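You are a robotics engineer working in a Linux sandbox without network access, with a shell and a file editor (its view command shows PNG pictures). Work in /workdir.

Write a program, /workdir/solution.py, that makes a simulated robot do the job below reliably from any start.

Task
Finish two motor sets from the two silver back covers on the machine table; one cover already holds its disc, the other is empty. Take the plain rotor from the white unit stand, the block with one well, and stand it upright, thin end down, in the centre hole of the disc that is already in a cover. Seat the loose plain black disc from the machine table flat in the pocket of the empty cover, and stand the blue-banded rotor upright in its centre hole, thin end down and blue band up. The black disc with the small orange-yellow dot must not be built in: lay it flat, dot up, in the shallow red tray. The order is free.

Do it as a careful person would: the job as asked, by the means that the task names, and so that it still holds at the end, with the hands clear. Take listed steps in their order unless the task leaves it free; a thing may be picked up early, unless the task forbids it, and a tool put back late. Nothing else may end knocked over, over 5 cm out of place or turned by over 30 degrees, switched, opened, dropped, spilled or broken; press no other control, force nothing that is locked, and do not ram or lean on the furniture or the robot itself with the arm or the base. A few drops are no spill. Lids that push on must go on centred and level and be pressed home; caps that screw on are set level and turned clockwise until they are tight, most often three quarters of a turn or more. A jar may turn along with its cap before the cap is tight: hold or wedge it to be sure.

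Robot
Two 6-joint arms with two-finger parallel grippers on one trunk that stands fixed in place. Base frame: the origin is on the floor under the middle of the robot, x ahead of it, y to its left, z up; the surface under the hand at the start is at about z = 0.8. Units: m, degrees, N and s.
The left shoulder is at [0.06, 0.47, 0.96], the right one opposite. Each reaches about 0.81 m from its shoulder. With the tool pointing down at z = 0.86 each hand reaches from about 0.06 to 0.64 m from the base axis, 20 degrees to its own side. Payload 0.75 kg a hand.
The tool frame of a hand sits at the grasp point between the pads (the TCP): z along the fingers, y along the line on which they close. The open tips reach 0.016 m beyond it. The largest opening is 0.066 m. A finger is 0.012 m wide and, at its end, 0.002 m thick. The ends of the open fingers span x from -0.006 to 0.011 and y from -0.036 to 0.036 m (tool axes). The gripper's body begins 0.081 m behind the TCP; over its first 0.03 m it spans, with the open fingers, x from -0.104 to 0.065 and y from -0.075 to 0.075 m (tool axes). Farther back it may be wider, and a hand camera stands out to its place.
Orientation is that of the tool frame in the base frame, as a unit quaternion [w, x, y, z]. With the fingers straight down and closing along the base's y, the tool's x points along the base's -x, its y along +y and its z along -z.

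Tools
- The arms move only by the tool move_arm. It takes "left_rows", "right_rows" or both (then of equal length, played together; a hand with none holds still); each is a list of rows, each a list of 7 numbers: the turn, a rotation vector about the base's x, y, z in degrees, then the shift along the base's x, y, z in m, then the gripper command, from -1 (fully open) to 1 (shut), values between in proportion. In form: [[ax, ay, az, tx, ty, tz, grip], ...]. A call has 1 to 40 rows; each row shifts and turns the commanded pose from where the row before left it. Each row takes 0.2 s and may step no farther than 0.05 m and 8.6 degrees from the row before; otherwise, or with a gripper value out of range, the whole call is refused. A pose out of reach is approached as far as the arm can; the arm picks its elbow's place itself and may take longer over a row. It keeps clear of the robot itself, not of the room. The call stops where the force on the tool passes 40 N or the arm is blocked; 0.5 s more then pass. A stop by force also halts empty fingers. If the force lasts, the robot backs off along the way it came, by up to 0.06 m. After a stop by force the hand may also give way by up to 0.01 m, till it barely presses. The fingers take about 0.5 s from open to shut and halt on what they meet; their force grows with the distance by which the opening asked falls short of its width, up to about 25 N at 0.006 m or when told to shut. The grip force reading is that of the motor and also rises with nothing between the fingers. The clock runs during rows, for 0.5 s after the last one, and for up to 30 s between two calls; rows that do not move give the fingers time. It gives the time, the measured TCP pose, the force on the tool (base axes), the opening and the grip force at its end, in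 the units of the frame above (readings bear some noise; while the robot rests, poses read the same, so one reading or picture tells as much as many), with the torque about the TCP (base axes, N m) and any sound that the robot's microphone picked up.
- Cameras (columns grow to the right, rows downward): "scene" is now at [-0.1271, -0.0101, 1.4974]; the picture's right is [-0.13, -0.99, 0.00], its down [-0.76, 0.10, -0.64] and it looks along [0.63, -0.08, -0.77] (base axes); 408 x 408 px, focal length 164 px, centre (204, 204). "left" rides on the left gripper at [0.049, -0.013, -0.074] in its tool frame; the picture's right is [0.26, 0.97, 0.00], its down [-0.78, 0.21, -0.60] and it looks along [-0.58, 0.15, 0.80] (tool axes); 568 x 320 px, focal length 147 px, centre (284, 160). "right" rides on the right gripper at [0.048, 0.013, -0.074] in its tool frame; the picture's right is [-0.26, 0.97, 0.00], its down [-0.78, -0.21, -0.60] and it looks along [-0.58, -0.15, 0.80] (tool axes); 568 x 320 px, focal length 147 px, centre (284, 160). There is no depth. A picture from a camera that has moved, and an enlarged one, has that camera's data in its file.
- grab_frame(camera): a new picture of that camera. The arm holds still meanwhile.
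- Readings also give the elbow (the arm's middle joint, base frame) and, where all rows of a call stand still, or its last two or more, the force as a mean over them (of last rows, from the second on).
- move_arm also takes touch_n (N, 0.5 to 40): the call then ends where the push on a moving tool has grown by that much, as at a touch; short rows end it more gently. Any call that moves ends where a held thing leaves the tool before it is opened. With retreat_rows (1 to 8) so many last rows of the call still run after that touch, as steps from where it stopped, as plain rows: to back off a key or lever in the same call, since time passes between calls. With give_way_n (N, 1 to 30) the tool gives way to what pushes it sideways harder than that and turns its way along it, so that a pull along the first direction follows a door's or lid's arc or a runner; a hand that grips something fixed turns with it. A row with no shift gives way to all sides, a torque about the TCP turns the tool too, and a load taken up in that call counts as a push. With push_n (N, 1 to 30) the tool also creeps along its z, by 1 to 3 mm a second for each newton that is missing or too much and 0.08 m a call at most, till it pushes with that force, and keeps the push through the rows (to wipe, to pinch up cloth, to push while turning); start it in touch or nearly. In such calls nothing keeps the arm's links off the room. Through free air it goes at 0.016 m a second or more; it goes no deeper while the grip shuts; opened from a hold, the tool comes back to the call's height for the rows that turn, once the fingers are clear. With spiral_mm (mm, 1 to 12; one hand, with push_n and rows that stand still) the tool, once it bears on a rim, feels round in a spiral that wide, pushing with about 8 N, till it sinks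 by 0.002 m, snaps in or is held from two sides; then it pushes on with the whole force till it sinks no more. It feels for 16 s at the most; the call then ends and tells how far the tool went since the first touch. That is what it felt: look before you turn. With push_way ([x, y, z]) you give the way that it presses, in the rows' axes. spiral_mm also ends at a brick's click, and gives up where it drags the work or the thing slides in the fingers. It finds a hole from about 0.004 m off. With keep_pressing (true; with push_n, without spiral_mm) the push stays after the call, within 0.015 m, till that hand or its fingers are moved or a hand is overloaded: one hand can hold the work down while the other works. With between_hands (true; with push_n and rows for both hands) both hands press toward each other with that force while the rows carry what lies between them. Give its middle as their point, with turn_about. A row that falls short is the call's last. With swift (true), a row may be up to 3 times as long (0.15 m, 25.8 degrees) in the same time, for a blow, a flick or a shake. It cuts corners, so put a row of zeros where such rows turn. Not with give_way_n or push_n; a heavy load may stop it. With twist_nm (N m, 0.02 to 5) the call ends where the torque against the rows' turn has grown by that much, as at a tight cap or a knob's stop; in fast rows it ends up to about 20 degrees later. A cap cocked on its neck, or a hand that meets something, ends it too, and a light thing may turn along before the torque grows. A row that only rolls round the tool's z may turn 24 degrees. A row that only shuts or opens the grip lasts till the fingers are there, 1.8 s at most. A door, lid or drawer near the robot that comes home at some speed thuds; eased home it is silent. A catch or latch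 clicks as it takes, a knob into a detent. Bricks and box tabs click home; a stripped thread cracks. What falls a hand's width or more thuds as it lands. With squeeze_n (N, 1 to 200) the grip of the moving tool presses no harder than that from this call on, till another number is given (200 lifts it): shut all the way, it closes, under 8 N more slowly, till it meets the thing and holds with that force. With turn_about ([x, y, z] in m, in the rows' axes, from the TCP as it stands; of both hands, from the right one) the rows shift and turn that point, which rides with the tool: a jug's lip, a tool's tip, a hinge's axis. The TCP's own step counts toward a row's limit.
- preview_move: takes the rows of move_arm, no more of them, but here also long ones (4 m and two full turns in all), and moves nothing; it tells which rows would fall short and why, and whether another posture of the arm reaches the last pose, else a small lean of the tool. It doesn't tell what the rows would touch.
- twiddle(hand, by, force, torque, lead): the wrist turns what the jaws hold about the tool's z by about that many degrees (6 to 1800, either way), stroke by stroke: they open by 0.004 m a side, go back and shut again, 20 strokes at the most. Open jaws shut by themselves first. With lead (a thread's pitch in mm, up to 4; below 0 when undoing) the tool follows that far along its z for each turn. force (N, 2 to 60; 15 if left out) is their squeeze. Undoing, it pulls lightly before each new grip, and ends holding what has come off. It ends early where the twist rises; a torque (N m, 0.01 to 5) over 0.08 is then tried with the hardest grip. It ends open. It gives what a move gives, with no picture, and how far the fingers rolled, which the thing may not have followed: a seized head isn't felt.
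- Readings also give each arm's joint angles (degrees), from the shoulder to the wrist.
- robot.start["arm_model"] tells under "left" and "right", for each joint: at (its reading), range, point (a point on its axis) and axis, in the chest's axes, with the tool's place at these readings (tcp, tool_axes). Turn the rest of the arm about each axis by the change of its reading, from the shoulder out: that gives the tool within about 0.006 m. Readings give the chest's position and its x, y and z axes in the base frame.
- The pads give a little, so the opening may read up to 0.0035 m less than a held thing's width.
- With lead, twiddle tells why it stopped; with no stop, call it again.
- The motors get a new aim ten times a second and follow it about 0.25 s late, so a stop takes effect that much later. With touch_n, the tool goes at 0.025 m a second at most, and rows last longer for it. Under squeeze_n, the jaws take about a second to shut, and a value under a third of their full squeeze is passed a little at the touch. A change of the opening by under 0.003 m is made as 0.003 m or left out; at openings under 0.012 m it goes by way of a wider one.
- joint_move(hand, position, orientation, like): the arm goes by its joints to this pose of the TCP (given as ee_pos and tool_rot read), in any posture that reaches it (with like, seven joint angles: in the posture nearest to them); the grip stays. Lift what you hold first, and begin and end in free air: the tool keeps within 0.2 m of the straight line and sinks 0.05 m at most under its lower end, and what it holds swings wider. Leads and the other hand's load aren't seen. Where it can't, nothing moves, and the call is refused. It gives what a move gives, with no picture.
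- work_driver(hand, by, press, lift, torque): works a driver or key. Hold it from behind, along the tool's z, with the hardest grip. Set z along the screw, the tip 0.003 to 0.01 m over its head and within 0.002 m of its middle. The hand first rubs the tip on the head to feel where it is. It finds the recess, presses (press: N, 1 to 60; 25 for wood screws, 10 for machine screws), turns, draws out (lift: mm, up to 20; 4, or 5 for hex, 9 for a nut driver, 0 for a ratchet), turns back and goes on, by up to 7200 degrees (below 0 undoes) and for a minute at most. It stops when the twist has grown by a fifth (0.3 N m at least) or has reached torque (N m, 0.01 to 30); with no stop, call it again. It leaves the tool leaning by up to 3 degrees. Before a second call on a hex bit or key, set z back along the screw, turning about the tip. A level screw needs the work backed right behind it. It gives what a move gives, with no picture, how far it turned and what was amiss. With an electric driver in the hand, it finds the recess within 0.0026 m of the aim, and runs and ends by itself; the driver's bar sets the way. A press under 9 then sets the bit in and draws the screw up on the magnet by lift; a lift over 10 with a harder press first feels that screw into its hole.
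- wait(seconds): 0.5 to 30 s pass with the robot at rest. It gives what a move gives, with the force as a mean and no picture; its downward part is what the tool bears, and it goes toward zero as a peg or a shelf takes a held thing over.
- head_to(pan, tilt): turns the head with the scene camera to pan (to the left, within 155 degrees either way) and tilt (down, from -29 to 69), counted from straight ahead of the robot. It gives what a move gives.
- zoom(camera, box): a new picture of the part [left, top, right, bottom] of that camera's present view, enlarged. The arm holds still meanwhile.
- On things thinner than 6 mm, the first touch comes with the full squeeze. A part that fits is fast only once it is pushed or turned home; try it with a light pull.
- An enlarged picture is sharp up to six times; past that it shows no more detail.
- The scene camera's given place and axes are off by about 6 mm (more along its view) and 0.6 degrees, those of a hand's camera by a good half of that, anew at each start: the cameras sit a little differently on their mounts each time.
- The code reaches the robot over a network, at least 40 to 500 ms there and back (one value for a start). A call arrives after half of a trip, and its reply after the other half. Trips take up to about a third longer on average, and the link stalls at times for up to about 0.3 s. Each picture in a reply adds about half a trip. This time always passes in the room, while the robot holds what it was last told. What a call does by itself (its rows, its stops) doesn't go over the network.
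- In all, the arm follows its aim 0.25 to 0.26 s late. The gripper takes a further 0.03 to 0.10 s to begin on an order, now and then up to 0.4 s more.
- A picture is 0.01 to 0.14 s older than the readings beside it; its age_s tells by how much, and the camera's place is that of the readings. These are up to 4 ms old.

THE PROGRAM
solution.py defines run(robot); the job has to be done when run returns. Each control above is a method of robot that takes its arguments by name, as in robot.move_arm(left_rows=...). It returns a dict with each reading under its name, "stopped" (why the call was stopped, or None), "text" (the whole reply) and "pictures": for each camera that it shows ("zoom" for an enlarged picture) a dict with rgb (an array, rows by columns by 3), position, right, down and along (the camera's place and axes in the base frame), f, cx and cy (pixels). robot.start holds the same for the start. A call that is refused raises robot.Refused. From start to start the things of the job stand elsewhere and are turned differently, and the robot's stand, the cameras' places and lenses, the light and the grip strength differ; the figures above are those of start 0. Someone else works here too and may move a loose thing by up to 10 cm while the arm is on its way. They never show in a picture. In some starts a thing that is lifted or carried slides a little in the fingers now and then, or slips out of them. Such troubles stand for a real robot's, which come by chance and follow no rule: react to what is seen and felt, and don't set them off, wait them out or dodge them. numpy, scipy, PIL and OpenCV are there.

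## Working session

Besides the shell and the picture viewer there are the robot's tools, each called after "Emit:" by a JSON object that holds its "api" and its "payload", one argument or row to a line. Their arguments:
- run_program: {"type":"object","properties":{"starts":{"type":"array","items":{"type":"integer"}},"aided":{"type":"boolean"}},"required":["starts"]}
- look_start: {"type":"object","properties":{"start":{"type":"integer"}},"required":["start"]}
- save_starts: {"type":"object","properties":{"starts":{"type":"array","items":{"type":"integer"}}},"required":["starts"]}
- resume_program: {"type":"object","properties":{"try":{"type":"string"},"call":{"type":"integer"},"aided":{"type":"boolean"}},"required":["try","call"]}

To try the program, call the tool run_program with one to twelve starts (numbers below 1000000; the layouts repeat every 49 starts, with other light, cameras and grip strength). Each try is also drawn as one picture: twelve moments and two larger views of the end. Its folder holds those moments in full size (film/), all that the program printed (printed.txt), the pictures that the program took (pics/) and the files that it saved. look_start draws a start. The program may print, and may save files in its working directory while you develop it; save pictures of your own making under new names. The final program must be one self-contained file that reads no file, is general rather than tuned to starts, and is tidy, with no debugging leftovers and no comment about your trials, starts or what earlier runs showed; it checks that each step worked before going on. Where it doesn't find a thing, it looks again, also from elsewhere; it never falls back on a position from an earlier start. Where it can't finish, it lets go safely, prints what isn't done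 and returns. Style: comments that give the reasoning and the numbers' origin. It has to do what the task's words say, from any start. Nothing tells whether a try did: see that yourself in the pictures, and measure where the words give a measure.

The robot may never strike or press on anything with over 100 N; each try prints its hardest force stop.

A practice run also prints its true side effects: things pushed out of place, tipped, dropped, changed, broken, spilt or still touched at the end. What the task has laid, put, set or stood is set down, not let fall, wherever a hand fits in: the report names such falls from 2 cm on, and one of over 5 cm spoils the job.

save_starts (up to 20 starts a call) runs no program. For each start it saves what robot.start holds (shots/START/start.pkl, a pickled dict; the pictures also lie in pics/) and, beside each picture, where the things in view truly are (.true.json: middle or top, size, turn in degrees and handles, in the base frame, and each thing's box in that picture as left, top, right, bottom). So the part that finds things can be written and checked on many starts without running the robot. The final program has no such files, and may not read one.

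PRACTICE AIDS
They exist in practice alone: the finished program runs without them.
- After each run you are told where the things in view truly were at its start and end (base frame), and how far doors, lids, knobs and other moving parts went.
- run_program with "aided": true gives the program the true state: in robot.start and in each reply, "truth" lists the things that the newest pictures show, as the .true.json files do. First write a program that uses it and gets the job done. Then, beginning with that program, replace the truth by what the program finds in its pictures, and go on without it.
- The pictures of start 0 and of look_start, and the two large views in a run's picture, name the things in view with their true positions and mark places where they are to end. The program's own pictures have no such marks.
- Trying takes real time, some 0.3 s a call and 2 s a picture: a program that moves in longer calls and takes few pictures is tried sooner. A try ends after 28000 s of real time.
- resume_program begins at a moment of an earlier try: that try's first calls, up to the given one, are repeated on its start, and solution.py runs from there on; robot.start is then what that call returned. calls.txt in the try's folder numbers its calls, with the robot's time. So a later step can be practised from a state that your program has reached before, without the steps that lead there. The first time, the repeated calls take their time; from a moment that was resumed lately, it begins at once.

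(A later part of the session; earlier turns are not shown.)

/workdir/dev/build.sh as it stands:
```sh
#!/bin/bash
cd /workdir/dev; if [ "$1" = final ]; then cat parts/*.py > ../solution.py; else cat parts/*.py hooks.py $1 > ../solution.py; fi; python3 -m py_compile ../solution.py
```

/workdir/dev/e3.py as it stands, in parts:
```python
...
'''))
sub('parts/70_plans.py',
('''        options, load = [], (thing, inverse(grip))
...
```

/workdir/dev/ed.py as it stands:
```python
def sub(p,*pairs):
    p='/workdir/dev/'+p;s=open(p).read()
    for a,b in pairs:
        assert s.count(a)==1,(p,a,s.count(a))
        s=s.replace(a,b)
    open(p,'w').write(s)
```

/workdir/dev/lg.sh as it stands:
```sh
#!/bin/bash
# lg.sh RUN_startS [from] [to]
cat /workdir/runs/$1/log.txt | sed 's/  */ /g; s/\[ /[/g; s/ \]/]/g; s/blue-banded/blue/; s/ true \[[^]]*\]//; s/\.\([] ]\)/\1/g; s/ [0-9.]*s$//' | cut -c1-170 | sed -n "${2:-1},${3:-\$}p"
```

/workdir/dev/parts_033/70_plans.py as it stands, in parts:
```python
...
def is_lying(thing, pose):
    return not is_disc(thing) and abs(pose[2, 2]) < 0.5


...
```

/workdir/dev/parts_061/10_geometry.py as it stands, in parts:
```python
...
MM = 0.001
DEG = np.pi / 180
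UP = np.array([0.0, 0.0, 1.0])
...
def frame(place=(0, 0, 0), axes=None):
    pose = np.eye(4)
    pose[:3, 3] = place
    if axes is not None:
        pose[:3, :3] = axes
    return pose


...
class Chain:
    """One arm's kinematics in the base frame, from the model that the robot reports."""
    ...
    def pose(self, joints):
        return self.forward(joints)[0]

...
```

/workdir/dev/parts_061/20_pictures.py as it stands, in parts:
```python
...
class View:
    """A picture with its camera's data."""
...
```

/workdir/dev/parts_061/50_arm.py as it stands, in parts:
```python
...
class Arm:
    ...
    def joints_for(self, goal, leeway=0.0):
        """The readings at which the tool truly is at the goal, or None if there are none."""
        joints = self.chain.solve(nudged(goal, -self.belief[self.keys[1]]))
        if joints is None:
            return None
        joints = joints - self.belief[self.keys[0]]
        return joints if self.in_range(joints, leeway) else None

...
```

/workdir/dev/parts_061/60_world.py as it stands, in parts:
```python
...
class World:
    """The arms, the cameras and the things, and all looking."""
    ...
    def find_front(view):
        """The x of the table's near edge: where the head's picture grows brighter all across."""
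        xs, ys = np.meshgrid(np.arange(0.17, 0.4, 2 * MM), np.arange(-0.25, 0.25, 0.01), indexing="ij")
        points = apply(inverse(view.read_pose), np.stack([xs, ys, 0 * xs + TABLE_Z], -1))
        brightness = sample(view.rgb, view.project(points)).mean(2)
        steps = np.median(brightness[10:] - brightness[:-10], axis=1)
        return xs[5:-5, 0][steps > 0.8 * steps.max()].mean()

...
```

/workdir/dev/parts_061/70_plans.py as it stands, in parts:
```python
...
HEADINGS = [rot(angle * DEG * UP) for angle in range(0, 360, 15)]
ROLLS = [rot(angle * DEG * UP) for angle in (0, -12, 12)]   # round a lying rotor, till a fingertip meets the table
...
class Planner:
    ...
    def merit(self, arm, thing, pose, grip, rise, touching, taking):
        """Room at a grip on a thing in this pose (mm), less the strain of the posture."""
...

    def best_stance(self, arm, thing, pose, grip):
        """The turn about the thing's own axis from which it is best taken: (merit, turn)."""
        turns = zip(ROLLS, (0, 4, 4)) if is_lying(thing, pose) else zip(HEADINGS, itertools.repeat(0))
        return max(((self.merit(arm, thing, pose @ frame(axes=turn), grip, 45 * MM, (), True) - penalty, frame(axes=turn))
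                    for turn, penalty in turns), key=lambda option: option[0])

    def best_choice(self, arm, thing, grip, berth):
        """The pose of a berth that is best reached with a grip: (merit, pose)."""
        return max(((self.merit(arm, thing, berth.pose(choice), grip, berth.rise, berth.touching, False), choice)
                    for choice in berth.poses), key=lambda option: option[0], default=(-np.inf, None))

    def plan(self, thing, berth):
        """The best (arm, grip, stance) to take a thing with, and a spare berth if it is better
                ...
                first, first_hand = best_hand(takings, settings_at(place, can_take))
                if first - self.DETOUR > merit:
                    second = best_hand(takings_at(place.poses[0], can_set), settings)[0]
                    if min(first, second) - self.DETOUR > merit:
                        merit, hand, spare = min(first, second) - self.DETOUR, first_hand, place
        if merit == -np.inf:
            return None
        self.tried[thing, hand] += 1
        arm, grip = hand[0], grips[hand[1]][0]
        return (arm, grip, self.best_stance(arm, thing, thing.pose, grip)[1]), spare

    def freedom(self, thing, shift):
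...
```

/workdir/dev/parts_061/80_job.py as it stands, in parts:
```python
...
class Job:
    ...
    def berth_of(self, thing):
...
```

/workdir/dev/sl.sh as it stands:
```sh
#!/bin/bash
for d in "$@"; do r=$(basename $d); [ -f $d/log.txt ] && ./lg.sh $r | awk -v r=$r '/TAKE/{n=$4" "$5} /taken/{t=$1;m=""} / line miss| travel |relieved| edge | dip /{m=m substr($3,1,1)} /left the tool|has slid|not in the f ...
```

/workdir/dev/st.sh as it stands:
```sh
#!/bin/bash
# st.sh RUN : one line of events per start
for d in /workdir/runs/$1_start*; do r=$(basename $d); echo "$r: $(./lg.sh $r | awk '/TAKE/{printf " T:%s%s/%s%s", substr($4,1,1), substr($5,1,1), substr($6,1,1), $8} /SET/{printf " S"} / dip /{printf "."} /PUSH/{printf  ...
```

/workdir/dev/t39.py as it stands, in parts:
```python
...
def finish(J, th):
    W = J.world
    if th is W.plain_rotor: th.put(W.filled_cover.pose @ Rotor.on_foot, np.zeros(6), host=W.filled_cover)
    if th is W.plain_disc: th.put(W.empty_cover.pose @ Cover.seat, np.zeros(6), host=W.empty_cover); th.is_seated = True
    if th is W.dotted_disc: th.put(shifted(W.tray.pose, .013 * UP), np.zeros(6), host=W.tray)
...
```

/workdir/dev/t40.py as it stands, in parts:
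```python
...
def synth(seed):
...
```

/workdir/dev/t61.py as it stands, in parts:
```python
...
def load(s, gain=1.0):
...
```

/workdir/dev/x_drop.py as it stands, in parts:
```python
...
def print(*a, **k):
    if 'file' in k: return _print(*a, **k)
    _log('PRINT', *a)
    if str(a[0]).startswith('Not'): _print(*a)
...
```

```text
truly, parts that move: top drawer slides from 0 (shut) to 340 (open) mm: 0 at the start, 0 to 0 on the way, 0 at the end; bench scale tare button slides from 0 (shut) to 2 (open) mm: -0 at the start, -0 to -0 on the way, -0 at the end; arbor press ram slides from 0 (shut) to 39 (open) mm: 0 at the start, 0 to 0 on the way, 0 at the end; gauge measure button slides from 0 (shut) to 4 (open) mm: -0 at the start, -0 to -0 on the way, -0 at the end; gauge probe slides from 0 (shut) to 60 (open) mm: -0 at the start, -0 to -0 on the way, -0 at the end; arbor press lever turns from 0 (shut) to 90 (open) degrees: -0 at the start, -0 to -0 on the way, -0 at the end; press power switch turns from 0 (shut) to 90 (open) degrees: 90 at the start, 90 to 90 on the way, 90 at the end; index button slides from 0 (shut) to 4 (open) mm: -0 at the start, -0 to -0 on the way, -0 at the end
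the right camera does not show the plain disc where it should be

start 214: the program ran to its end; ended at 318 s after 187 calls; force stops 0; side effects: none; picture: runs/062_start214/film.png
truly, at the start (base frame, m): rotor middle [0.527, 0.065, 0.912], turned -90.0 degrees; inertia disc bore top [0.465, 0.23, 0.798], turned -102.0 degrees; inertia disc middle [0.35, -0.11, 0.804], turned 96.0 degrees; back cover pocket top [0.495, -0.075, 0.813], turned 20.0 degrees; blue banded rotor middle [0.505, -0.253, 0.82], turned -90.0 degrees; inertia disc bore top [0.35, -0.11, 0.785], turned -81.0 degrees; test disc middle [0.399, 0.072, 0.806], turned -80.0 degrees; red reject tray top [0.698, -0.262, 0.803], turned -20.0 degrees; back cover middle [0.495, -0.075, 0.812], turned 22.0 degrees; bench scale middle [0.46, -0.45, 0.809], turned -90.0 degrees; bench scale tare button middle [0.374, -0.505, 0.819], slid to -0.0 (shut 0.0, open 0.002); white unit stand middle [0.527, 0.065, 0.834], turned -90.0 degrees; arbor press ram middle [0.71, -0.45, 1.123], slid to 0.0 (shut 0.0, open 0.039); red reject tray middle [0.698, -0.262, 0.815], turned -20.0 degrees
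truly, at the end (base frame, m): rotor middle [0.465, 0.229, 0.88], turned -106.0 degrees; inertia disc bore top [0.465, 0.23, 0.798], turned -102.0 degrees; inertia disc middle [0.495, -0.075, 0.817], turned 110.0 degrees; back cover pocket top [0.495, -0.075, 0.813], turned 19.0 degrees; blue banded rotor middle [0.494, -0.075, 0.88], turned 68.0 degrees; inertia disc bore top [0.495, -0.075, 0.798], turned -67.0 degrees; test disc middle [0.675, -0.255, 0.81], turned -136.0 degrees; red reject tray top [0.698, -0.262, 0.803], turned -20.0 degrees; bench scale tare button middle [0.374, -0.505, 0.819], slid to -0.0 (shut 0.0, open 0.002); bench scale middle [0.46, -0.45, 0.809], turned -90.0 degrees; gauge measure button middle [0.395, -0.668, 0.842], slid to -0.0 (shut 0.0, open 0.004); inertia disc middle [0.465, 0.23, 0.817], turned -90.0 degrees; back cover middle [0.465, 0.23, 0.812], turned -90.0 degrees; arbor press ram middle [0.71, -0.45, 1.123], slid to 0.0 (shut 0.0, open 0.039); arbor press lever middle [0.716, -0.495, 1.228], turned to -0.0 degrees (shut 0.0, open 90.0); gauge air valve middle [0.49, -0.815, 0.852], turned to 0.0 degrees (shut 0.0, open 90.0)
truly, parts that move: bench scale tare button slides from 0 (shut) to 2 (open) mm: -0 at the start, -0 to -0 on the way, -0 at the end; arbor press ram slides from 0 (shut) to 39 (open) mm: 0 at the start, 0 to 0 on the way, 0 at the end; gauge measure button slides from 0 (shut) to 4 (open) mm: -0 at the start, -0 to -0 on the way, -0 at the end; gauge probe slides from 0 (shut) to 60 (open) mm: -0 at the start, -0 to -0 on the way, -0 at the end; arbor press lever turns from 0 (shut) to 90 (open) degrees: -0 at the start, -0 to -0 on the way, -0 at the end; index button slides from 0 (shut) to 4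 (open) mm: -0 at the start, -0 to -0 on the way, -0 at the end; back button slides from 0 (shut) to 4 (open) mm: -0 at the start, -0 to -0 on the way, -0 at the end; press button slides from 0 (shut) to 4 (open) mm: -0 at the start, -0 to -0 on the way, -0 at the end
the right arm stopped: stopped in row 18 (right hand): the held thing left the tool; the commanded pose is now the measured one
the dotted disc is not in the fingers, which read 0 mm

start 215: the program ran to its end; ended at 276 s after 171 calls; force stops 0; side effects: none; picture: runs/062_start215/film.png
truly, at the start (base frame, m): rotor middle [0.477, 0.115, 0.912], turned -90.0 degrees; inertia disc bore top [0.415, 0.28, 0.798], turned -102.0 degrees; inertia disc middle [0.318, -0.086, 0.804], turned 130.0 degrees; back cover pocket top [0.453, -0.107, 0.813], turned -97.0 degrees; blue banded rotor middle [0.455, -0.202, 0.82], turned -90.0 degrees; inertia disc bore top [0.318, -0.086, 0.785], turned -47.0 degrees; test disc middle [0.428, -0.018, 0.806], turned 81.0 degrees; red reject tray top [0.646, -0.223, 0.803], turned 82.0 degrees; back cover middle [0.453, -0.107, 0.812], turned -95.0 degrees; bench scale middle [0.41, -0.4, 0.809], turned -90.0 degrees; bench scale tare button middle [0.324, -0.455, 0.819], slid to -0.0 (shut 0.0, open 0.002); back button middle [0.572, 0.45, 0.839], slid to -0.0 (shut 0.0, open 0.004); top drawer middle [0.436, 0.676, 0.637], slid to 0.0 (shut 0.0, open 0.34); white unit stand middle [0.477, 0.115, 0.834], turned -90.0 degrees; red reject tray middle [0.646, -0.223, 0.815], turned 82.0 degrees; green rack middle [0.595, 0.06, 0.811], turned -90.0 degrees
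truly, at the end (base frame, m): rotor middle [0.416, 0.28, 0.88], turned -108.0 degrees; inertia disc bore top [0.416, 0.28, 0.798], turned -103.0 degrees; inertia disc middle [0.453, -0.107, 0.817], turned 126.0 degrees; back cover pocket top [0.453, -0.107, 0.813], turned -97.0 degrees; blue banded rotor middle [0.454, -0.107, 0.88], turned 84.0 degrees; inertia disc bore top [0.453, -0.107, 0.798], turned -51.0 degrees; test disc middle [0.622, -0.22, 0.81], turned 7.0 degrees; red reject tray top [0.646, -0.223, 0.803], turned 82.0 degrees; bench scale tare button middle [0.324, -0.455, 0.819], slid to -0.0 (shut 0.0, open 0.002); bench scale middle [0.41, -0.4, 0.809], turned -90.0 degrees; gauge measure button middle [0.345, -0.618, 0.842], slid to -0.0 (shut 0.0, open 0.004); gauge probe middle [0.4, -0.694, 0.955], slid to -0.0 (shut 0.0, open 0.06); inertia disc middle [0.416, 0.28, 0.817], turned -91.0 degrees; back cover middle [0.415, 0.28, 0.812], turned -90.0 degrees; back button middle [0.572, 0.45, 0.839], slid to -0.0 (shut 0.0, open 0.004); arbor press ram middle [0.66, -0.4, 1.123], slid to 0.0 (shut 0.0, open 0.039)
truly, parts that move: bench scale tare button slides from 0 (shut) to 2 (open) mm: -0 at the start, -0 to -0 on the way, -0 at the end; back button slides from 0 (shut) to 4 (open) mm: -0 at the start, -0 to -0 on the way, -0 at the end; top drawer slides from 0 (shut) to 340 (open) mm: 0 at the start, 0 to 0 on the way, 0 at the end; gauge measure button slides from 0 (shut) to 4 (open) mm: -0 at the start, -0 to -0 on the way, -0 at the end; gauge probe slides from 0 (shut) to 60 (open) mm: -0 at the start, -0 to -0 on the way, -0 at the end; arbor press ram slides from 0 (shut) to 39 (open) mm: 0 at the start, 0 to 0 on the way, 0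 at the end; arbor press lever turns from 0 (shut) to 90 (open) degrees: -0 at the start, -0 to -0 on the way, -0 at the end; press button slides from 0 (shut) to 4 (open) mm: -0 at the start, -0 to -0 on the way, -0 at the end
the right camera does not show the plain disc where it should be

start 216: the program ran to its end; ended at 401 s after 205 calls; force stops 1, the hardest at 40 N; side effects: none; picture: runs/062_start216/film.png
truly, at the start (base frame, m): rotor middle [0.477, 0.065, 0.912], turned -90.0 degrees; inertia disc bore top [0.415, 0.23, 0.798], turned -102.0 degrees; inertia disc middle [0.315, -0.074, 0.804], turned 95.0 degrees; back cover pocket top [0.477, -0.085, 0.813], turned -16.0 degrees; blue banded rotor middle [0.455, -0.253, 0.82], turned -90.0 degrees; inertia disc bore top [0.315, -0.074, 0.785], turned -82.0 degrees; test disc middle [0.361, 0.119, 0.806], turned -10.0 degrees; red reject tray top [0.701, -0.228, 0.803], turned 139.0 degrees; inertia disc middle [0.415, 0.23, 0.817], turned -90.0 degrees; back cover middle [0.415, 0.23, 0.812], turned -90.0 degrees; white unit stand middle [0.477, 0.065, 0.834], turned -90.0 degrees; back cover middle [0.477, -0.085, 0.812], turned -14.0 degrees; bench scale middle [0.41, -0.45, 0.809], turned -90.0 degrees; press power switch middle [0.576, 0.25, 0.844], turned to 90.0 degrees (shut 0.0, open 90.0); red emergency stop middle [0.615, 0.195, 0.858], slid to 0.0 (shut 0.0, open 0.008); counter reset button middle [0.572, 0.3, 0.839], slid to -0.0 (shut 0.0, open 0.004)
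truly, at the end (base frame, m): rotor middle [0.416, 0.229, 0.88], turned 175.0 degrees; inertia disc bore top [0.416, 0.23, 0.798], turned -102.0 degrees; inertia disc middle [0.479, -0.084, 0.817], turned 80.0 degrees; back cover pocket top [0.478, -0.084, 0.813], turned -16.0 degrees; blue banded rotor middle [0.478, -0.085, 0.88], turned 69.0 degrees; inertia disc bore top [0.479, -0.084, 0.798], turned -97.0 degrees; test disc middle [0.696, -0.227, 0.81], turned 40.0 degrees; red reject tray top [0.701, -0.228, 0.803], turned 139.0 degrees; bench scale tare button middle [0.324, -0.505, 0.819], slid to -0.0 (shut 0.0, open 0.002); bench scale middle [0.41, -0.45, 0.809], turned -90.0 degrees; gauge measure button middle [0.345, -0.668, 0.842], slid to -0.0 (shut 0.0, open 0.004); inertia disc middle [0.416, 0.23, 0.817], turned -90.0 degrees; back cover middle [0.415, 0.23, 0.812], turned -90.0 degrees; press button middle [0.572, 0.35, 0.839], slid to -0.0 (shut 0.0, open 0.004); gauge probe middle [0.4, -0.744, 0.955], slid to -0.0 (shut 0.0, open 0.06); arbor press ram middle [0.66, -0.45, 1.123], slid to 0.0 (shut 0.0, open 0.039)
truly, parts that move: press power switch turns from 0 (shut) to 90 (open) degrees: 90 at the start, 90 to 90 on the way, 90 at the end; red emergency stop slides from 0 (shut) to 8 (open) mm: 0 at the start, 0 to 0 on the way, 0 at the end; counter reset button slides from 0 (shut) to 4 (open) mm: -0 at the start, -0 to -0 on the way, -0 at the end; bench scale tare button slides from 0 (shut) to 2 (open) mm: -0 at the start, -0 to -0 on the way, -0 at the end; gauge measure button slides from 0 (shut) to 4 (open) mm: -0 at the start, -0 to -0 on the way, -0 at the end; gauge probe slides from 0 (shut) to 60 (open) mm: -0 at the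 start, -0 to -0 on the way, -0 at the end; press button slides from 0 (shut) to 4 (open) mm: -0 at the start, -0 to -0 on the way, -0 at the end; arbor press ram slides from 0 (shut) to 39 (open) mm: 0 at the start, 0 to 0 on the way, 0 at the end
the right arm stopped: stopped in row 21 (right hand): the held thing left the tool; the commanded pose is now the measured one
the dotted disc is not in the fingers, which read 0 mm
the right arm stopped: stopped in row 17 (right hand): the force on the tool passed its limit at 40 N (the readings are from after the stop); the commanded pose is now the measured one

start 217: the program ran to its end; ended at 252 s after 162 calls; force stops 0; side effects: none; picture: runs/062_start217/film.png
truly, at the start (base frame, m): rotor middle [0.477, 0.015, 0.912], turned -90.0 degrees; inertia disc bore top [0.415, 0.18, 0.798], turned -102.0 degrees; inertia disc middle [0.32, -0.13, 0.804], turned 166.0 degrees; back cover pocket top [0.471, -0.17, 0.813], turned 134.0 degrees; blue banded rotor middle [0.455, -0.303, 0.82], turned -90.0 degrees; inertia disc bore top [0.32, -0.13, 0.785], turned -11.0 degrees; test disc middle [0.299, 0.077, 0.806], turned -110.0 degrees; red reject tray top [0.654, -0.297, 0.803], turned 76.0 degrees; inertia disc middle [0.415, 0.18, 0.817], turned -90.0 degrees; white unit stand middle [0.477, 0.015, 0.834], turned -90.0 degrees; back cover middle [0.415, 0.18, 0.812], turned -90.0 degrees; press power switch middle [0.576, 0.2, 0.844], turned to 90.0 degrees (shut 0.0, open 90.0); red emergency stop middle [0.615, 0.145, 0.858], slid to 0.0 (shut 0.0, open 0.008); counter reset button middle [0.572, 0.25, 0.839], slid to -0.0 (shut 0.0, open 0.004); green rack middle [0.595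, -0.04, 0.811], turned -90.0 degrees; back cover middle [0.471, -0.17, 0.812], turned 136.0 degrees
truly, at the end (base frame, m): rotor middle [0.417, 0.179, 0.88], turned -170.0 degrees; inertia disc bore top [0.416, 0.18, 0.798], turned -102.0 degrees; inertia disc middle [0.472, -0.169, 0.817], turned 133.0 degrees; back cover pocket top [0.471, -0.17, 0.813], turned 134.0 degrees; blue banded rotor middle [0.472, -0.169, 0.88], turned 82.0 degrees; inertia disc bore top [0.472, -0.169, 0.798], turned -44.0 degrees; test disc middle [0.653, -0.296, 0.81], turned -160.0 degrees; red reject tray top [0.654, -0.297, 0.803], turned 76.0 degrees; bench scale middle [0.41, -0.5, 0.809], turned -90.0 degrees; bench scale tare button middle [0.324, -0.555, 0.819], slid to -0.0 (shut 0.0, open 0.002); arbor press ram middle [0.66, -0.5, 1.123], slid to 0.0 (shut 0.0, open 0.039); gauge measure button middle [0.345, -0.718, 0.842], slid to -0.0 (shut 0.0, open 0.004); inertia disc middle [0.416, 0.18, 0.817], turned -90.0 degrees; back cover middle [0.416, 0.179, 0.812], turned -90.0 degrees; counter reset button middle [0.572, 0.25, 0.839], slid to -0.0 (shut 0.0, open 0.004); gauge probe middle [0.4, -0.794, 0.955], slid to -0.0 (shut 0.0, open 0.06)
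truly, parts that move: press power switch turns from 0 (shut) to 90 (open) degrees: 90 at the start, 90 to 90 on the way, 90 at the end; red emergency stop slides from 0 (shut) to 8 (open) mm: 0 at the start, 0 to 0 on the way, 0 at the end; counter reset button slides from 0 (shut) to 4 (open) mm: -0 at the start, -0 to -0 on the way, -0 at the end; bench scale tare button slides from 0 (shut) to 2 (open) mm: -0 at the start, -0 to -0 on the way, -0 at the end; gauge measure button slides from 0 (shut) to 4 (open) mm: -0 at the start, -0 to -0 on the way, -0 at the end; arbor press ram slides from 0 (shut) to 39 (open) mm: 0 at the start, 0 to 0 on the way, 0 at the end; gauge probe slides from 0 (shut) to 60 (open) mm: -0 at the start, -0 to -0 on the way, -0 at the end; index button slides from 0 (shut) to 4 (open) mm: -0 at the start, -0 to -0 on the way, -0 at the end

start 218: the program ran to its end; ended at 247 s after 160 calls; force stops 0; side effects: none; picture: runs/062_start218/film.png
truly, at the start (base frame, m): rotor middle [0.527, 0.065, 0.912], turned -90.0 degrees; inertia disc bore top [0.465, 0.23, 0.798], turned -102.0 degrees; inertia disc middle [0.366, -0.19, 0.804], turned -171.0 degrees; back cover pocket top [0.505, -0.141, 0.813], turned 81.0 degrees; blue banded rotor middle [0.505, -0.253, 0.82], turned -90.0 degrees; inertia disc bore top [0.366, -0.19, 0.785], turned 12.0 degrees; test disc middle [0.375, -0.034, 0.806], turned 27.0 degrees; red reject tray top [0.733, -0.23, 0.803], turned 61.0 degrees; back cover middle [0.505, -0.141, 0.812], turned 83.0 degrees; bench scale middle [0.46, -0.45, 0.809], turned -90.0 degrees; bench scale tare button middle [0.374, -0.505, 0.819], slid to -0.0 (shut 0.0, open 0.002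); top drawer middle [0.486, 0.626, 0.637], slid to 0.0 (shut 0.0, open 0.34); white unit stand middle [0.527, 0.065, 0.834], turned -90.0 degrees; arbor press ram middle [0.71, -0.45, 1.123], slid to 0.0 (shut 0.0, open 0.039); green rack middle [0.645, 0.01, 0.811], turned -90.0 degrees; red reject tray middle [0.733, -0.23, 0.815], turned 61.0 degrees
truly, at the end (base frame, m): rotor middle [0.464, 0.23, 0.88], turned -108.0 degrees; inertia disc bore top [0.465, 0.23, 0.798], turned -102.0 degrees; inertia disc middle [0.505, -0.141, 0.817], turned -170.0 degrees; back cover pocket top [0.505, -0.141, 0.813], turned 81.0 degrees; blue banded rotor middle [0.505, -0.14, 0.88], turned 67.0 degrees; inertia disc bore top [0.505, -0.141, 0.798], turned 13.0 degrees; test disc middle [0.701, -0.241, 0.81], turned 33.0 degrees; red reject tray top [0.732, -0.23, 0.803], turned 61.0 degrees; bench scale tare button middle [0.374, -0.505, 0.819], slid to -0.0 (shut 0.0, open 0.002); bench scale middle [0.46, -0.45, 0.809], turned -90.0 degrees; gauge measure button middle [0.395, -0.668, 0.842], slid to -0.0 (shut 0.0, open 0.004); inertia disc middle [0.465, 0.23, 0.817], turned -90.0 degrees; back cover middle [0.465, 0.23, 0.812], turned -90.0 degrees; arbor press ram middle [0.71, -0.45, 1.123], slid to 0.0 (shut 0.0, open 0.039); back cover middle [0.505, -0.141, 0.812], turned 83.0 degrees; arbor press lever middle [0.716, -0.495, 1.228], turned to -0.0 degrees (shut 0.0, open 90.0)
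truly, parts that move: bench scale tare button slides from 0 (shut) to 2 (open) mm: -0 at the start, -0 to -0 on the way, -0 at the end; top drawer slides from 0 (shut) to 340 (open) mm: 0 at the start, 0 to 0 on the way, 0 at the end; arbor press ram slides from 0 (shut) to 39 (open) mm: 0 at the start, 0 to 0 on the way, 0 at the end; gauge measure button slides from 0 (shut) to 4 (open) mm: -0 at the start, -0 to -0 on the way, -0 at the end; gauge probe slides from 0 (shut) to 60 (open) mm: -0 at the start, -0 to -0 on the way, -0 at the end; arbor press lever turns from 0 (shut) to 90 (open) degrees: -0 at the start, -0 to -0 on the way, -0 at the end; index button slides from 0 (shut) to 4 (open) mm: -0 at the start, -0 to -0 on the way, -0 at the end; back button slides from 0 (shut) to 4 (open) mm: -0 at the start, -0 to -0 on the way, -0 at the end
```

```bash
cd /workdir/dev; ./st.sh 062 | sed -n '10p'; n=$(./lg.sh 062_start216 | grep -n "passed its limit" | cut -d: -f1); ./lg.sh 062_start216 $((n-12)) $((n+8)); ./sl.sh ../runs/062_*
```

```text
062_start216:  | T:pr/l45 S.. T:pd/r15 S. T:dd/r35 S ! ! | T:dd/r35 ! | T:dd/r45 S. T:br/r60 Sd.. |
 228.5 c116 v058 scene tray ok f1168 sup 1.00 n 78 sur 1.5 err [-1.1 2.5 0] tilt 0.3/0
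 228.5 c116 v059 scene filled cover ok f1168 sup 0.75 n 44 sur 0.9 err [-3.8 1.1 -0.1] tilt 0.1/0
 228.5 c116 v060 scene empty cover ok f1168 sup 0.81 n 58 sur 0.8 err [-1.9 1.8 -0.2] tilt 0.1/0
 228.5 c116 v061 scene blue rotor ok f1168 sup 0.71 n 125 sur 0.6 err [-2 2 0] tilt 90.0/90
 228.5 c116 v062 scene plain rotor ok f1168 sup 0.76 n 81 sur 0.5 err [-4.1 1.8 0.4] tilt 0.2/0
 228.5 c116 find dotted disc Disc err [-11.1 2.6 7.2] tilt 1.1/0
 228.5 c116 STOCK done [1, 1, 0, 0]
 228.5 c116 TAKE dotted disc right lean 35
 242.3 c117 jaws 66 -> 66.0
 255.0 c119 travel right to [597 -35.3 913.3] miss [-2.2 -1.3 1.7 -0.2 -0 -0.1] q [37.7 53.1 37.9 0 55.6 12.6] zero [2.8 0.6 0.2 -6.6 -1.2 0.5]
 255.0 c119 fingers right True [2.2 0.1 -2.2 -0.1 -0.1 -0.1]
 255.0 c120 v063 right dotted disc ok f208 sup 0.87 n 90 sur 1.6 err [-3.8 2.1 -0.4] tilt 1.0/0
 259.9 c121 PRINT the right arm stopped: stopped in row 17 (right hand): the force on the tool passed its limit at 40 N (the readings are from after the stop); the comman
 272.0 c123 travel right to [330 -440 1040] miss [1.2 1.4 5.1 0.4 -0.3 0] q [3.5 -17 109.9 6.9 87.1 5.8] zero [2.8 0.6 0.2 -6.6 -1.2 0.5]
 272.0 c123 fingers right True [2.2 0.1 -2.2 -0.1 -0.1 -0.1]
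 272.0 c123 fingers left True [-1 2.2 2.5 0 0 -0]
 272.0 c132 v064 scene stand ok f1168 sup 1.00 n 96 sur 0.6 err [-2.7 1.7 0.1] tilt 0.1/0
 272.0 c132 v065 scene tray ok f1168 sup 1.00 n 78 sur 1.3 err [-1.3 2.6 0.1] tilt 0.3/0
 272.0 c132 v066 scene filled cover ok f1168 sup 0.71 n 42 sur 0.7 err [-3.7 1 -0.1] tilt 0.2/0
 272.0 c132 v067 scene empty cover ok f1168 sup 0.81 n 58 sur 0.6 err [-2 1.8 -0.2] tilt 0.0/0
 272.0 c132 v068 scene dotted disc ok f1168 sup 0.89 n 93 sur 0.5 err [-4.1 2.4 0.5] tilt 0.8/0
062_start211 plain disc dt 8.2 lr in row 6
062_start214 dotted disc dt 9.3 lr in row 18
062_start216 dotted disc dt 11 lr in row 21
```

```bash
cd /workdir/dev; cat lib.py; cat > t92.py <<'E'
import sys,glob,pickle
from lib import *
np.set_printoptions(suppress=True,precision=0,linewidth=200)
for d in sorted(sum([glob.glob('../runs/%s_*'%a) for a in sys.argv[1:]],[])):
    st=pickle.load(open(d+'/start.pkl','rb')); M=pickle.load(open(d+'/moves.pkl','rb'))
    front=World.find_front(View(st['pictures']['scene']))
    for m in M:
        if m['mass']>0.5 and np.abs(m['path'][-1]-m['path'][0]).max()>20*DEG:
            ch=Chain(st,m['side']); P=np.array([ch.pose(q) for q in m['path']])
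            up=P[-1][:3,:3].T@UP; tilt=np.degrees(np.arccos(np.clip((P[:,:3,:3]@up)[:,2],-1,1)))
            print(d[8:],m['side'][0],len(P),'tilt %.0f'%tilt.max(),'edge %.0f'%((P[:,0,3].min()-front)/MM),'zmax %.0f'%(P[:,2,3].max()/MM),m['path'][0]/DEG,m['path'][-1]/DEG)
E
python3 t92.py 062
```

```text
import glob,pickle,time,sys
exec(''.join(open(f).read() for f in sorted(glob.glob('/workdir/dev/parts/*.py'))))
np.set_printoptions(suppress=True,linewidth=220,precision=2)
062_start207 l 11 tilt 30 edge 73 zmax 971 [ 29.  36.  68.  51.  54. -80.] [ 29.  36.  78.  47.  84. -80.]
062_start207 l 12 tilt 29 edge 73 zmax 942 [ 29.  36.  78.  47.  84. -80.] [  12.   21.  102.   58.   61. -111.]
062_start207 r 19 tilt 0 edge 89 zmax 822 [ 22.  59.  43.  11. 105.  25.] [28. 42. 78.  9. 89. 18.]
062_start207 r 32 tilt 89 edge 92 zmax 940 [27. 38. 76.  9. 93. 19.] [  31.   33.   90.   82.   37. -104.]
062_start208 l 17 tilt 12 edge 144 zmax 966 [ 32.  29.  84.  56.  64. -87.] [  14.   14.  114.   59.   57. -116.]
062_start208 r 33 tilt 92 edge 139 zmax 952 [ 25.  40.  73.  15. 100.  22.] [ 29.  34.  84.  67.  52. -97.]
062_start209 l 10 tilt 27 edge 156 zmax 965 [ 60.  35.  71. -51.  52.  80.] [ 60.  35.  80. -47.  79.  80.]
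062_start209 l 46 tilt 52 edge 99 zmax 962 [ 60.  35.  79. -48.  79.  80.] [  21.   16.  112.   65.   51. -112.]
062_start209 r 30 tilt 87 edge 165 zmax 933 [20. 39. 75.  9. 97. 20.] [  24.   25.  101.   70.   52. -109.]
062_start210 l 19 tilt 13 edge 136 zmax 973 [ 32.  29.  85.  54.  66. -84.] [  15.   13.  116.   62.   55. -113.]
062_start210 r 31 tilt 83 edge 132 zmax 927 [28. 39. 76. 10. 95. 20.] [  22.   22.  105.   66.   53. -114.]
062_start211 l 15 tilt 4 edge 160 zmax 995 [ 28.  20.  91.  51.  45. -76.] [   7.   12.  114.   57.   62. -113.]
062_start211 r 17 tilt 0 edge 115 zmax 822 [ 30.  54.  53.  10. 100.  28.] [35. 42. 77.  8. 90. 23.]
062_start211 r 33 tilt 87 edge 108 zmax 915 [35. 38. 76.  8. 94. 24.] [  32.   25.  103.   86.   38. -115.]
062_start212 l 16 tilt 6 edge 160 zmax 992 [ 28.  20.  92.  49.  45. -76.] [   7.   11.  115.   54.   60. -113.]
062_start212 r 17 tilt 0 edge 118 zmax 829 [ 26.  59.  47.  20. 108.  28.] [32. 46. 73. 17. 96. 21.]
062_start212 r 30 tilt 96 edge 120 zmax 947 [ 32.  42.  71.  17. 101.  22.] [  29.   28.   96.   75.   50. -107.]
062_start213 l 8 tilt 21 edge 164 zmax 969 [ 58.  34.  69. -48.  63.  85.] [ 58.  34.  76. -44.  84.  85.]
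062_start213 l 44 tilt 50 edge 117 zmax 962 [ 58.  34.  76. -44.  85.  85.] [  15.   13.  113.   55.   55. -110.]
062_start213 r 31 tilt 90 edge 144 zmax 940 [26. 39. 76. 14. 97. 21.] [  20.   26.   98.   69.   57. -110.]
062_start214 l 11 tilt 29 edge 98 zmax 972 [ 28.  36.  68.  54.  54. -77.] [ 28.  36.  78.  50.  84. -77.]
062_start214 l 13 tilt 29 edge 98 zmax 943 [ 28.  36.  78.  50.  84. -76.] [  11.   21.  104.   62.   60. -109.]
062_start214 r 19 tilt 1 edge 113 zmax 826 [ 23.  56.  47.   6. 101.  27.] [29. 39. 80.  5. 86. 22.]
062_start214 r 33 tilt 90 edge 109 zmax 919 [28. 35. 78.  5. 90. 22.] [  30.   33.   94.   92.   43. -115.]
062_start215 l 17 tilt 6 edge 159 zmax 990 [ 29.  21.  91.  50.  45. -76.] [   6.   12.  114.   56.   62. -115.]
062_start215 r 30 tilt 88 edge 121 zmax 935 [33. 37. 76. 13. 92. 28.] [  25.   28.   99.   76.   53. -111.]
062_start216 l 45 tilt 50 edge 122 zmax 970 [ 57.  33.  75. -40.  81.  82.] [  15.   12.  114.   60.   54. -111.]
062_start216 r 32 tilt 97 edge 167 zmax 941 [21. 38. 74. 17. 96. 19.] [  27.   27.  100.   94.   39. -115.]
062_start217 l 11 tilt 29 edge 166 zmax 969 [ 60.  36.  69. -52.  52.  77.] [ 60.  36.  79. -48.  82.  77.]
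062_start217 l 47 tilt 56 edge 102 zmax 966 [ 60.  36.  79. -48.  82.  77.] [  21.   17.  112.   66.   53. -114.]
062_start217 r 31 tilt 92 edge 180 zmax 945 [18. 37. 79. 14. 92. 18.] [  15.   27.  100.   77.   60. -116.]
062_start218 l 11 tilt 29 edge 94 zmax 969 [ 30.  35.  70.  52.  50. -78.] [ 30.  35.  80.  52.  80. -78.]
062_start218 l 12 tilt 30 edge 96 zmax 941 [ 30.  35.  80.  53.  80. -78.] [  11.   20.  104.   61.   60. -114.]
062_start218 r 17 tilt 0 edge 127 zmax 823 [24. 55. 51.  5. 97. 22.] [29. 41. 78.  4. 85. 18.]
062_start218 r 31 tilt 85 edge 113 zmax 931 [29. 36. 77.  4. 90. 19.] [  22.   29.  101.   88.   48. -123.]
```

```bash
cd /workdir/dev; cat t40.py | head -50; echo ------; cat t86.py | head -30
```

```text
from t39 import *
def synth(seed):
    rng = np.random.default_rng(seed); st = pickle.load(open('../shots/0/start.pkl','rb')); J = Job(type('R', (), dict(start=st, Refused=Exception))); W = J.world
    off = np.array([rng.choice([0, .05]), rng.choice([-.05, 0, .05]), 0]); W.front = .263 + off[0]
    def put(th, c, yaw=None): th.put(frame(off + (c[0], c[1], 0), rot((rng.uniform(0, 6.3) if yaw is None else yaw) * UP)) @ th.family.resting, np.zeros(6))
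    put(W.stand, (.477, .065), 0); put(W.tray, (rng.uniform(.61, .71), rng.uniform(-.29, -.22))); put(W.filled_cover, (.415, .23), 0)
    put(W.empty_cover, (rng.uniform(.43, .48), rng.uniform(-.14, -.055))); put(W.blue_rotor, (.442, -.253), 0)
    W.built_in_disc.put(W.filled_cover.pose @ Cover.seat, np.zeros(6), host=W.filled_cover); W.plain_rotor.put(W.stand.pose @ Stand.seat, np.zeros(6))
    for th, ys in (W.plain_disc, (-.2, -.05)), (W.dotted_disc, (-.11, .17)):
        while True:
            put(th, (rng.uniform(.3, .39), rng.uniform(*ys)))
            if W.is_free(th, th.pose, .012): break
    return J, rng, off, put
if __name__ == '__main__':
  for s in range(int(sys.argv[1]), int(sys.argv[2]), 2):
    J, rng, off, put = synth(s); row = []; W = J.world
    for th in J.anchors:
        if len(sys.argv) > 3:
            if th.family is not Rotor: finish(J, th); continue
            while True:
                put(th, (rng.uniform(.3, .52), rng.uniform(-.33, .05) if th is W.blue_rotor else rng.uniform(-.1, .4)))
                if W.is_free(th, th.pose, .0): break
            row.append('%s yaw %.0f' % (th.place[:2], bearing(th.pose[:3, 2]) / DEG))
        row.append(describe(J, th)); finish(J, th)
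    print(s, off[:2], ' | '.join(row), flush=True)
------
from t40 import *
import lib, re, textwrap
src = open('/tmp/70_old.py').read(); old = textwrap.dedent(src[src.index('    def travel(self'):]); ns = dict(vars(lib)); exec(old, ns); old_travel = ns['travel']
for s in range(int(sys.argv[1]), int(sys.argv[2]), 2):
    J, rng, off, put = synth(s); W = J.world; P = J.planner; W.stand.bare_shape = Stand; row = []
    for th in J.anchors:
        berth = J.berth_of(th); plan = P.plan(th, berth)
        if plan:
            (arm, grip, stance), spare = plan; berth = spare or berth
            pose = th.pose @ stance
            if is_lying(th, pose): pose = shifted(pose, P.way_in(arm, th, pose, grip)[1])
            th.put(pose, np.zeros(6)); pose = shifted(pose, P.rise_to_clear(th) * UP); q = arm.joints_for(pose @ grip, 10 * DEG); out = []
            for fn in old_travel, Planner.travel:
                arm.joints = q; arm.opening = width_of(th, grip); th.put(pose, np.zeros(6), arm); arm.held = th; got = []
                def follow(path, free=True): got.append(path); arm.joints = path[-1]
                arm.follow = follow; choice = P.best_choice(arm, th, grip, berth)[1]; t = time.process_time()
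                try: fn(P, arm, berth.pose(choice, berth.rise) @ grip)
                except Trouble as e: out.append('TROUBLE'); continue
                z = [arm.tool_at(j)[2, 3] / MM - 800 for j in got[-1]]
                out.append('%.0f/%.0f r%.0f %.1fs' % (max(z), np.mean(z), min(P.room(arm, j, arm.opening, (th, th.local), floor=TABLE_Z) for j in got[-1]) / MM, time.process_time() - t))
            arm.held = None; row.append(' > '.join(out))
        finish(J, th)
    print(s, ' | '.join(row), flush=True)
```

```bash
cd /workdir/dev; cat t39.py; cat > t93.py <<'E'
from t40 import *
np.set_printoptions(precision=0)
for s in range(12):
    J, rng, off, put = synth(s); W = J.world; P = J.planner; W.stand.bare_shape = Stand
    th = W.plain_rotor; berth = J.berth_of(th); (arm, grip, stance), spare = P.plan(th, berth)
    m, choice = P.best_choice(arm, th, grip, berth); qs = arm.joints_for(berth.pose(choice) @ grip)
    opts = sorted(((P.merit(arm, th, th.pose @ frame(axes=t), grip, 45 * MM, (), True), k) for k, t in enumerate(HEADINGS)), reverse=True)[:6]
    print(s, off[:2] * 1000, 'set %.1f roll %.0f |' % (m, qs[3] / DEG), ' '.join('%.1f(%.0f)' % (a, arm.joints_for(th.pose @ frame(axes=HEADINGS[k]) @ grip)[3] / DEG) for a, k in opts if a > -99))
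E
OMP_NUM_THREADS=1 python3 t93.py
```

```text
# plans on the true layouts
from t25 import *
import json
def world_of(s):
    st = pickle.load(open(f'../shots/{s}/start.pkl','rb')); J = Job(type('R', (), dict(start=st, Refused=Exception))); W = J.world
    T = json.load(open(glob.glob(f'../shots/{s}/**/*scene*.true.json', recursive=True)[0])); T = T if isinstance(T, list) else T['things']
    by = lambda n: [t for t in T if t['name'] == n]
    blue = by('blue banded rotor'); covers = sorted(by('back cover'), key=lambda t: -t['centre'][1]); discs = sorted(by('inertia disc'), key=lambda t: -t['centre'][2])
    if not (blue and len(covers) == 2 and len(discs) == 2 and by('test disc') and by('red reject tray')): return None
    off = np.array([blue[0]['centre'][0] - .455, blue[0]['centre'][1] + .253, 0])
    def put(th, c, yaw=0): th.put(frame((c[0], c[1], 0), rot(yaw * DEG * UP)) @ th.family.resting, np.zeros(6))
    put(W.stand, off + (.477, .065, 0)); put(W.tray, by('red reject tray')[0]['top'], by('red reject tray')[0]['yaw'])
    put(W.filled_cover, covers[0]['centre'], covers[0]['yaw']); put(W.empty_cover, covers[1]['centre'], covers[1]['yaw'])
    put(W.plain_disc, discs[1]['centre']); put(W.dotted_disc, by('test disc')[0]['centre']); put(W.blue_rotor, off + (.442, -.253, 0))
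    W.built_in_disc.put(W.filled_cover.pose @ Cover.seat, np.zeros(6), host=W.filled_cover); W.plain_rotor.put(W.stand.pose @ Stand.seat, np.zeros(6))
    return J
def finish(J, th):
    W = J.world
    if th is W.plain_rotor: th.put(W.filled_cover.pose @ Rotor.on_foot, np.zeros(6), host=W.filled_cover)
    if th is W.plain_disc: th.put(W.empty_cover.pose @ Cover.seat, np.zeros(6), host=W.empty_cover); th.is_seated = True
    if th is W.dotted_disc: th.put(shifted(W.tray.pose, .013 * UP), np.zeros(6), host=W.tray)
def describe(J, th):
    P = J.planner; t = time.process_time(); berth = J.berth_of(th); plan = P.plan(th, berth)
    if not plan: return 'NONE %.0fs' % (time.process_time() - t)
    (arm, grip, stance), spare = plan
    tk = P.best_stance(arm, th, th.pose, grip)[0]; se, ch = P.best_choice(arm, th, grip, spare or berth); ov = lambda p: arm.overload(arm.joints_for(p @ grip), th)
    return '%s%d %.0f/%.0f' % (arm.side[0], np.arccos(-grip[2, 2]) / DEG + .5, tk, se) + (' ov %.1f/%.1f' % (ov(th.pose @ stance), ov((spare or berth).pose(ch))) if th.family is Rotor else '') + (' d%s' % (P.way_in(arm, th, th.pose, grip)[1][:2] * 1e3).round() if is_lying(th, th.pose) else '') + (' VIA %s %.0fs' % (spare.poses[0][:2, 2:].T.ravel(), time.process_time() - t) if spare else '')
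if __name__ == '__main__':
  for s in range(int(sys.argv[1]), 40, 2):
    J = world_of(s)
    if not J: continue
    row = []
    for th in J.anchors: row.append(describe(J, th)); finish(J, th)
    print(s, ' | '.join(row), flush=True)
0 [50.  0.] set 11.5 roll 57 | 7.1(47) 6.7(-47) 5.3(47) 4.3(-44) 3.4(-47) 0.0(40)
1 [0. 0.] set 11.3 roll 61 | 8.8(-51) 8.6(51) 8.5(52) 7.5(-51) 7.4(-49) 5.7(-46)
2 [ 50. -50.] set 11.2 roll 65 | 2.7(52) 2.5(-51) -0.0(-52) -0.4(52) -5.4(43) -6.2(-41)
3 [ 50. -50.] set 11.2 roll 65 | 2.7(52) 2.5(-51) -0.0(-52) -0.4(52) -5.4(43) -6.2(-41)
4 [50. 50.] set 11.5 roll 55 | 9.0(-51) 8.9(51) 7.7(-50) 7.7(50) 6.3(-47) 4.4(47)
5 [50. 50.] set 11.5 roll 55 | 9.0(-51) 8.9(51) 7.7(-50) 7.7(50) 6.3(-47) 4.4(47)
6 [0. 0.] set 11.3 roll 61 | 8.8(-51) 8.6(51) 8.5(52) 7.5(-51) 7.4(-49) 5.7(-46)
7 [50.  0.] set 11.5 roll 57 | 7.1(47) 6.7(-47) 5.3(47) 4.3(-44) 3.4(-47) 0.0(40)
8 [ 50. -50.] set 11.2 roll 65 | 2.7(52) 2.5(-51) -0.0(-52) -0.4(52) -5.4(43) -6.2(-41)
9 [ 0. 50.] set 11.3 roll 58 | 11.7(56) 11.3(-55) 10.5(53) 10.0(-52) 9.1(-56) 8.6(-48)
10 [50. 50.] set 11.5 roll 55 | 9.0(-51) 8.9(51) 7.7(-50) 7.7(50) 6.3(-47) 4.4(47)
11 [  0. -50.] set 11.0 roll 70 | 7.2(-58) 6.5(56) 6.1(-55) 4.6(58) 2.0(-52) 1.5(53)
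```

```bash
cd /workdir/dev; python3 - <<'E'
from ed import sub
sub('parts/70_plans.py',
('''    def best_stance(self, arm, thing, pose, grip):
        """The turn about the thing's own axis from which it is best taken: (merit, turn)."""
        turns = zip(ROLLS, (0, 4, 4)) if is_lying(thing, pose) else zip(HEADINGS, itertools.repeat(0))
        return max(((self.merit(arm, thing, pose @ frame(axes=turn), grip, 45 * MM, (), True) - penalty, frame(axes=turn))
                    for turn, penalty in turns), key=lambda option: option[0])
''','''    def best_stance(self, arm, thing, pose, grip, onward=None):
        """The turn about the thing's own axis from which it is best taken: (merit, turn).

        Of near equals, that one wins from which the load swings least on its way to the onward joints.
        """
        options = []
        for turn, penalty in zip(ROLLS, (0, 4, 4)) if is_lying(thing, pose) else zip(HEADINGS, itertools.repeat(0)):
            stance = frame(axes=turn)
            merit = self.merit(arm, thing, pose @ stance, grip, 45 * MM, (), True) - penalty
            if onward is not None and merit > -np.inf:
                merit -= np.abs(arm.joints_for(pose @ stance @ grip) - onward).max() / (100 * DEG)
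            options.append((merit, stance))
        return max(options, key=lambda option: option[0])
'''),
('''        arm, grip = hand[0], grips[hand[1]][0]
        return (arm, grip, self.best_stance(arm, thing, thing.pose, grip)[1]), spare
''','''        arm, grip, berth = hand[0], grips[hand[1]][0], spare or berth
        onward = arm.joints_for(berth.pose(self.best_choice(arm, thing, grip, berth)[1]) @ grip)
        return (arm, grip, self.best_stance(arm, thing, thing.pose, grip, onward)[1]), spare
'''))
E
cat > t93.py <<'E'
from t40 import *
np.set_printoptions(precision=0)
for s in range(int(sys.argv[1]),24,2):
    J, rng, off, put = synth(s); W = J.world; P = J.planner; W.stand.bare_shape = Stand; row=[]
    for th in J.anchors:
        berth = J.berth_of(th); (arm, grip, stance), spare = P.plan(th, berth); berth=spare or berth
        m, choice = P.best_choice(arm, th, grip, berth); qs = arm.joints_for(berth.pose(choice) @ grip)
        m0, old = P.best_stance(arm, th, th.pose, grip); d = lambda st: np.abs(arm.joints_for(th.pose @ st @ grip) - qs).max() / DEG
        row.append('%s %.1f>%.1f %3.0f>%3.0f' % (arm.side[0], m0, P.merit(arm, th, th.pose @ stance, grip, 45 * MM, (), True), d(old), d(stance))); finish(J, th)
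    print(s, ' | '.join(row), flush=True)
E
export OMP_NUM_THREADS=1; python3 t93.py 0 > /tmp/a & python3 t93.py 1 > /tmp/b; wait; cat /tmp/a /tmp/b
```

```text
0 l 7.1>7.1  41> 41 | r 14.7>14.7  42> 42 | r 15.0>15.0  46> 46 | r 4.8>4.8 135>135
2 l 2.7>2.7  42> 42 | r 15.0>15.0  54> 54 | r 12.9>12.9  69> 69 | r 8.3>8.3 138>138
4 l 9.0>8.9 198> 37 | r 14.8>14.8  27> 27 | r 2.8>2.8  44> 44 | r 3.6>7.6 143>143
6 l 8.8>8.6 203> 35 | r 14.2>14.2  32> 32 | r 14.8>14.8  48> 48 | r 8.6>8.6 145>145
8 l 2.7>2.7  42> 42 | r 15.0>15.0  50> 50 | r 12.0>11.9 139>102 | r 8.3>8.3 138>138
10 l 9.0>8.9 198> 37 | r 15.0>15.0  10> 10 | r 14.7>14.7  43> 43 | r 3.6>7.6 146>146
12 l 2.7>2.7  42> 42 | r 14.4>14.4  19> 19 | r 12.2>12.2  68> 68 | r 8.3>8.3 143>143
14 l 11.7>11.7  37> 37 | r 14.8>14.8  31> 31 | r 14.8>14.8  34> 34 | r 7.9>7.9 142>142
16 l 7.1>7.1  41> 41 | r 14.1>14.1  54> 54 | r 14.8>14.8  49> 49 | r 8.6>8.6 151>151
18 l 7.1>7.1  41> 41 | r 15.0>15.0  41> 41 | r 13.3>13.3  42> 42 | r 4.8>4.8 137>137
20 l 2.7>2.7  42> 42 | r 13.8>13.8  45> 45 | r 12.4>12.4  97> 97 | r 8.3>8.3 143>143
22 l 7.1>7.1  41> 41 | r 13.5>13.5  57> 57 | r 14.8>14.8  49> 49 | r 4.8>4.8 137>137
1 l 8.8>8.6 203> 35 | r 14.9>14.9  27> 27 | r 14.2>14.2  41> 41 | r 7.6>7.6 138>138
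3 l 2.7>2.7  42> 42 | r 14.9>14.9  26> 26 | r 14.9>14.9  39> 39 | r 8.3>8.3 139>139
5 l 9.0>8.9 198> 37 | r 13.8>13.8  45> 45 | r 12.5>12.5  70> 70 | r 3.6>7.6 148>148
7 l 7.1>7.1  41> 41 | r 13.9>13.9  45> 45 | r -2.1>-2.1  45> 45 | r 8.6>8.6 150>150
9 l 11.7>11.7  37> 37 | r 13.3>13.3  58> 58 | r 14.8>14.8  39> 39 | r 7.9>7.9 137>137
11 l 7.2>6.5 202> 40 | r 14.9>14.9  25> 25 | r 15.0>15.0  43> 43 | r 9.1>9.1 142>142
13 l 9.0>8.9 198> 37 | r 14.9>14.9  36> 36 | r -4.6>-4.6  78> 78 | r 3.6>7.6 133>133
15 l 9.0>8.9 198> 37 | r 14.9>14.9  32> 32 | l 14.4>14.4  40> 40 | r 3.6>7.6 145>145
17 l 9.0>8.9 198> 37 | r 14.0>14.0  41> 41 | r 14.7>14.7  42> 42 | r 3.6>7.6 147>147
19 l 7.1>7.1  41> 41 | r 14.4>14.4  39> 39 | r 13.3>13.3  77> 77 | r 8.6>8.6 151>151
21 l 11.7>11.7  37> 37 | r 14.9>14.9  34> 34 | r 14.7>14.7  42> 42 | r 7.9>7.9 137>137
23 l 11.7>11.7  37> 37 | r 14.8>14.8  38> 38 | r 13.9>13.9  39> 39 | r 7.9>7.9 139>139
```

```bash
cd /workdir/dev; ./build.sh; cp -r parts parts_063
```

```text
(no output)
```

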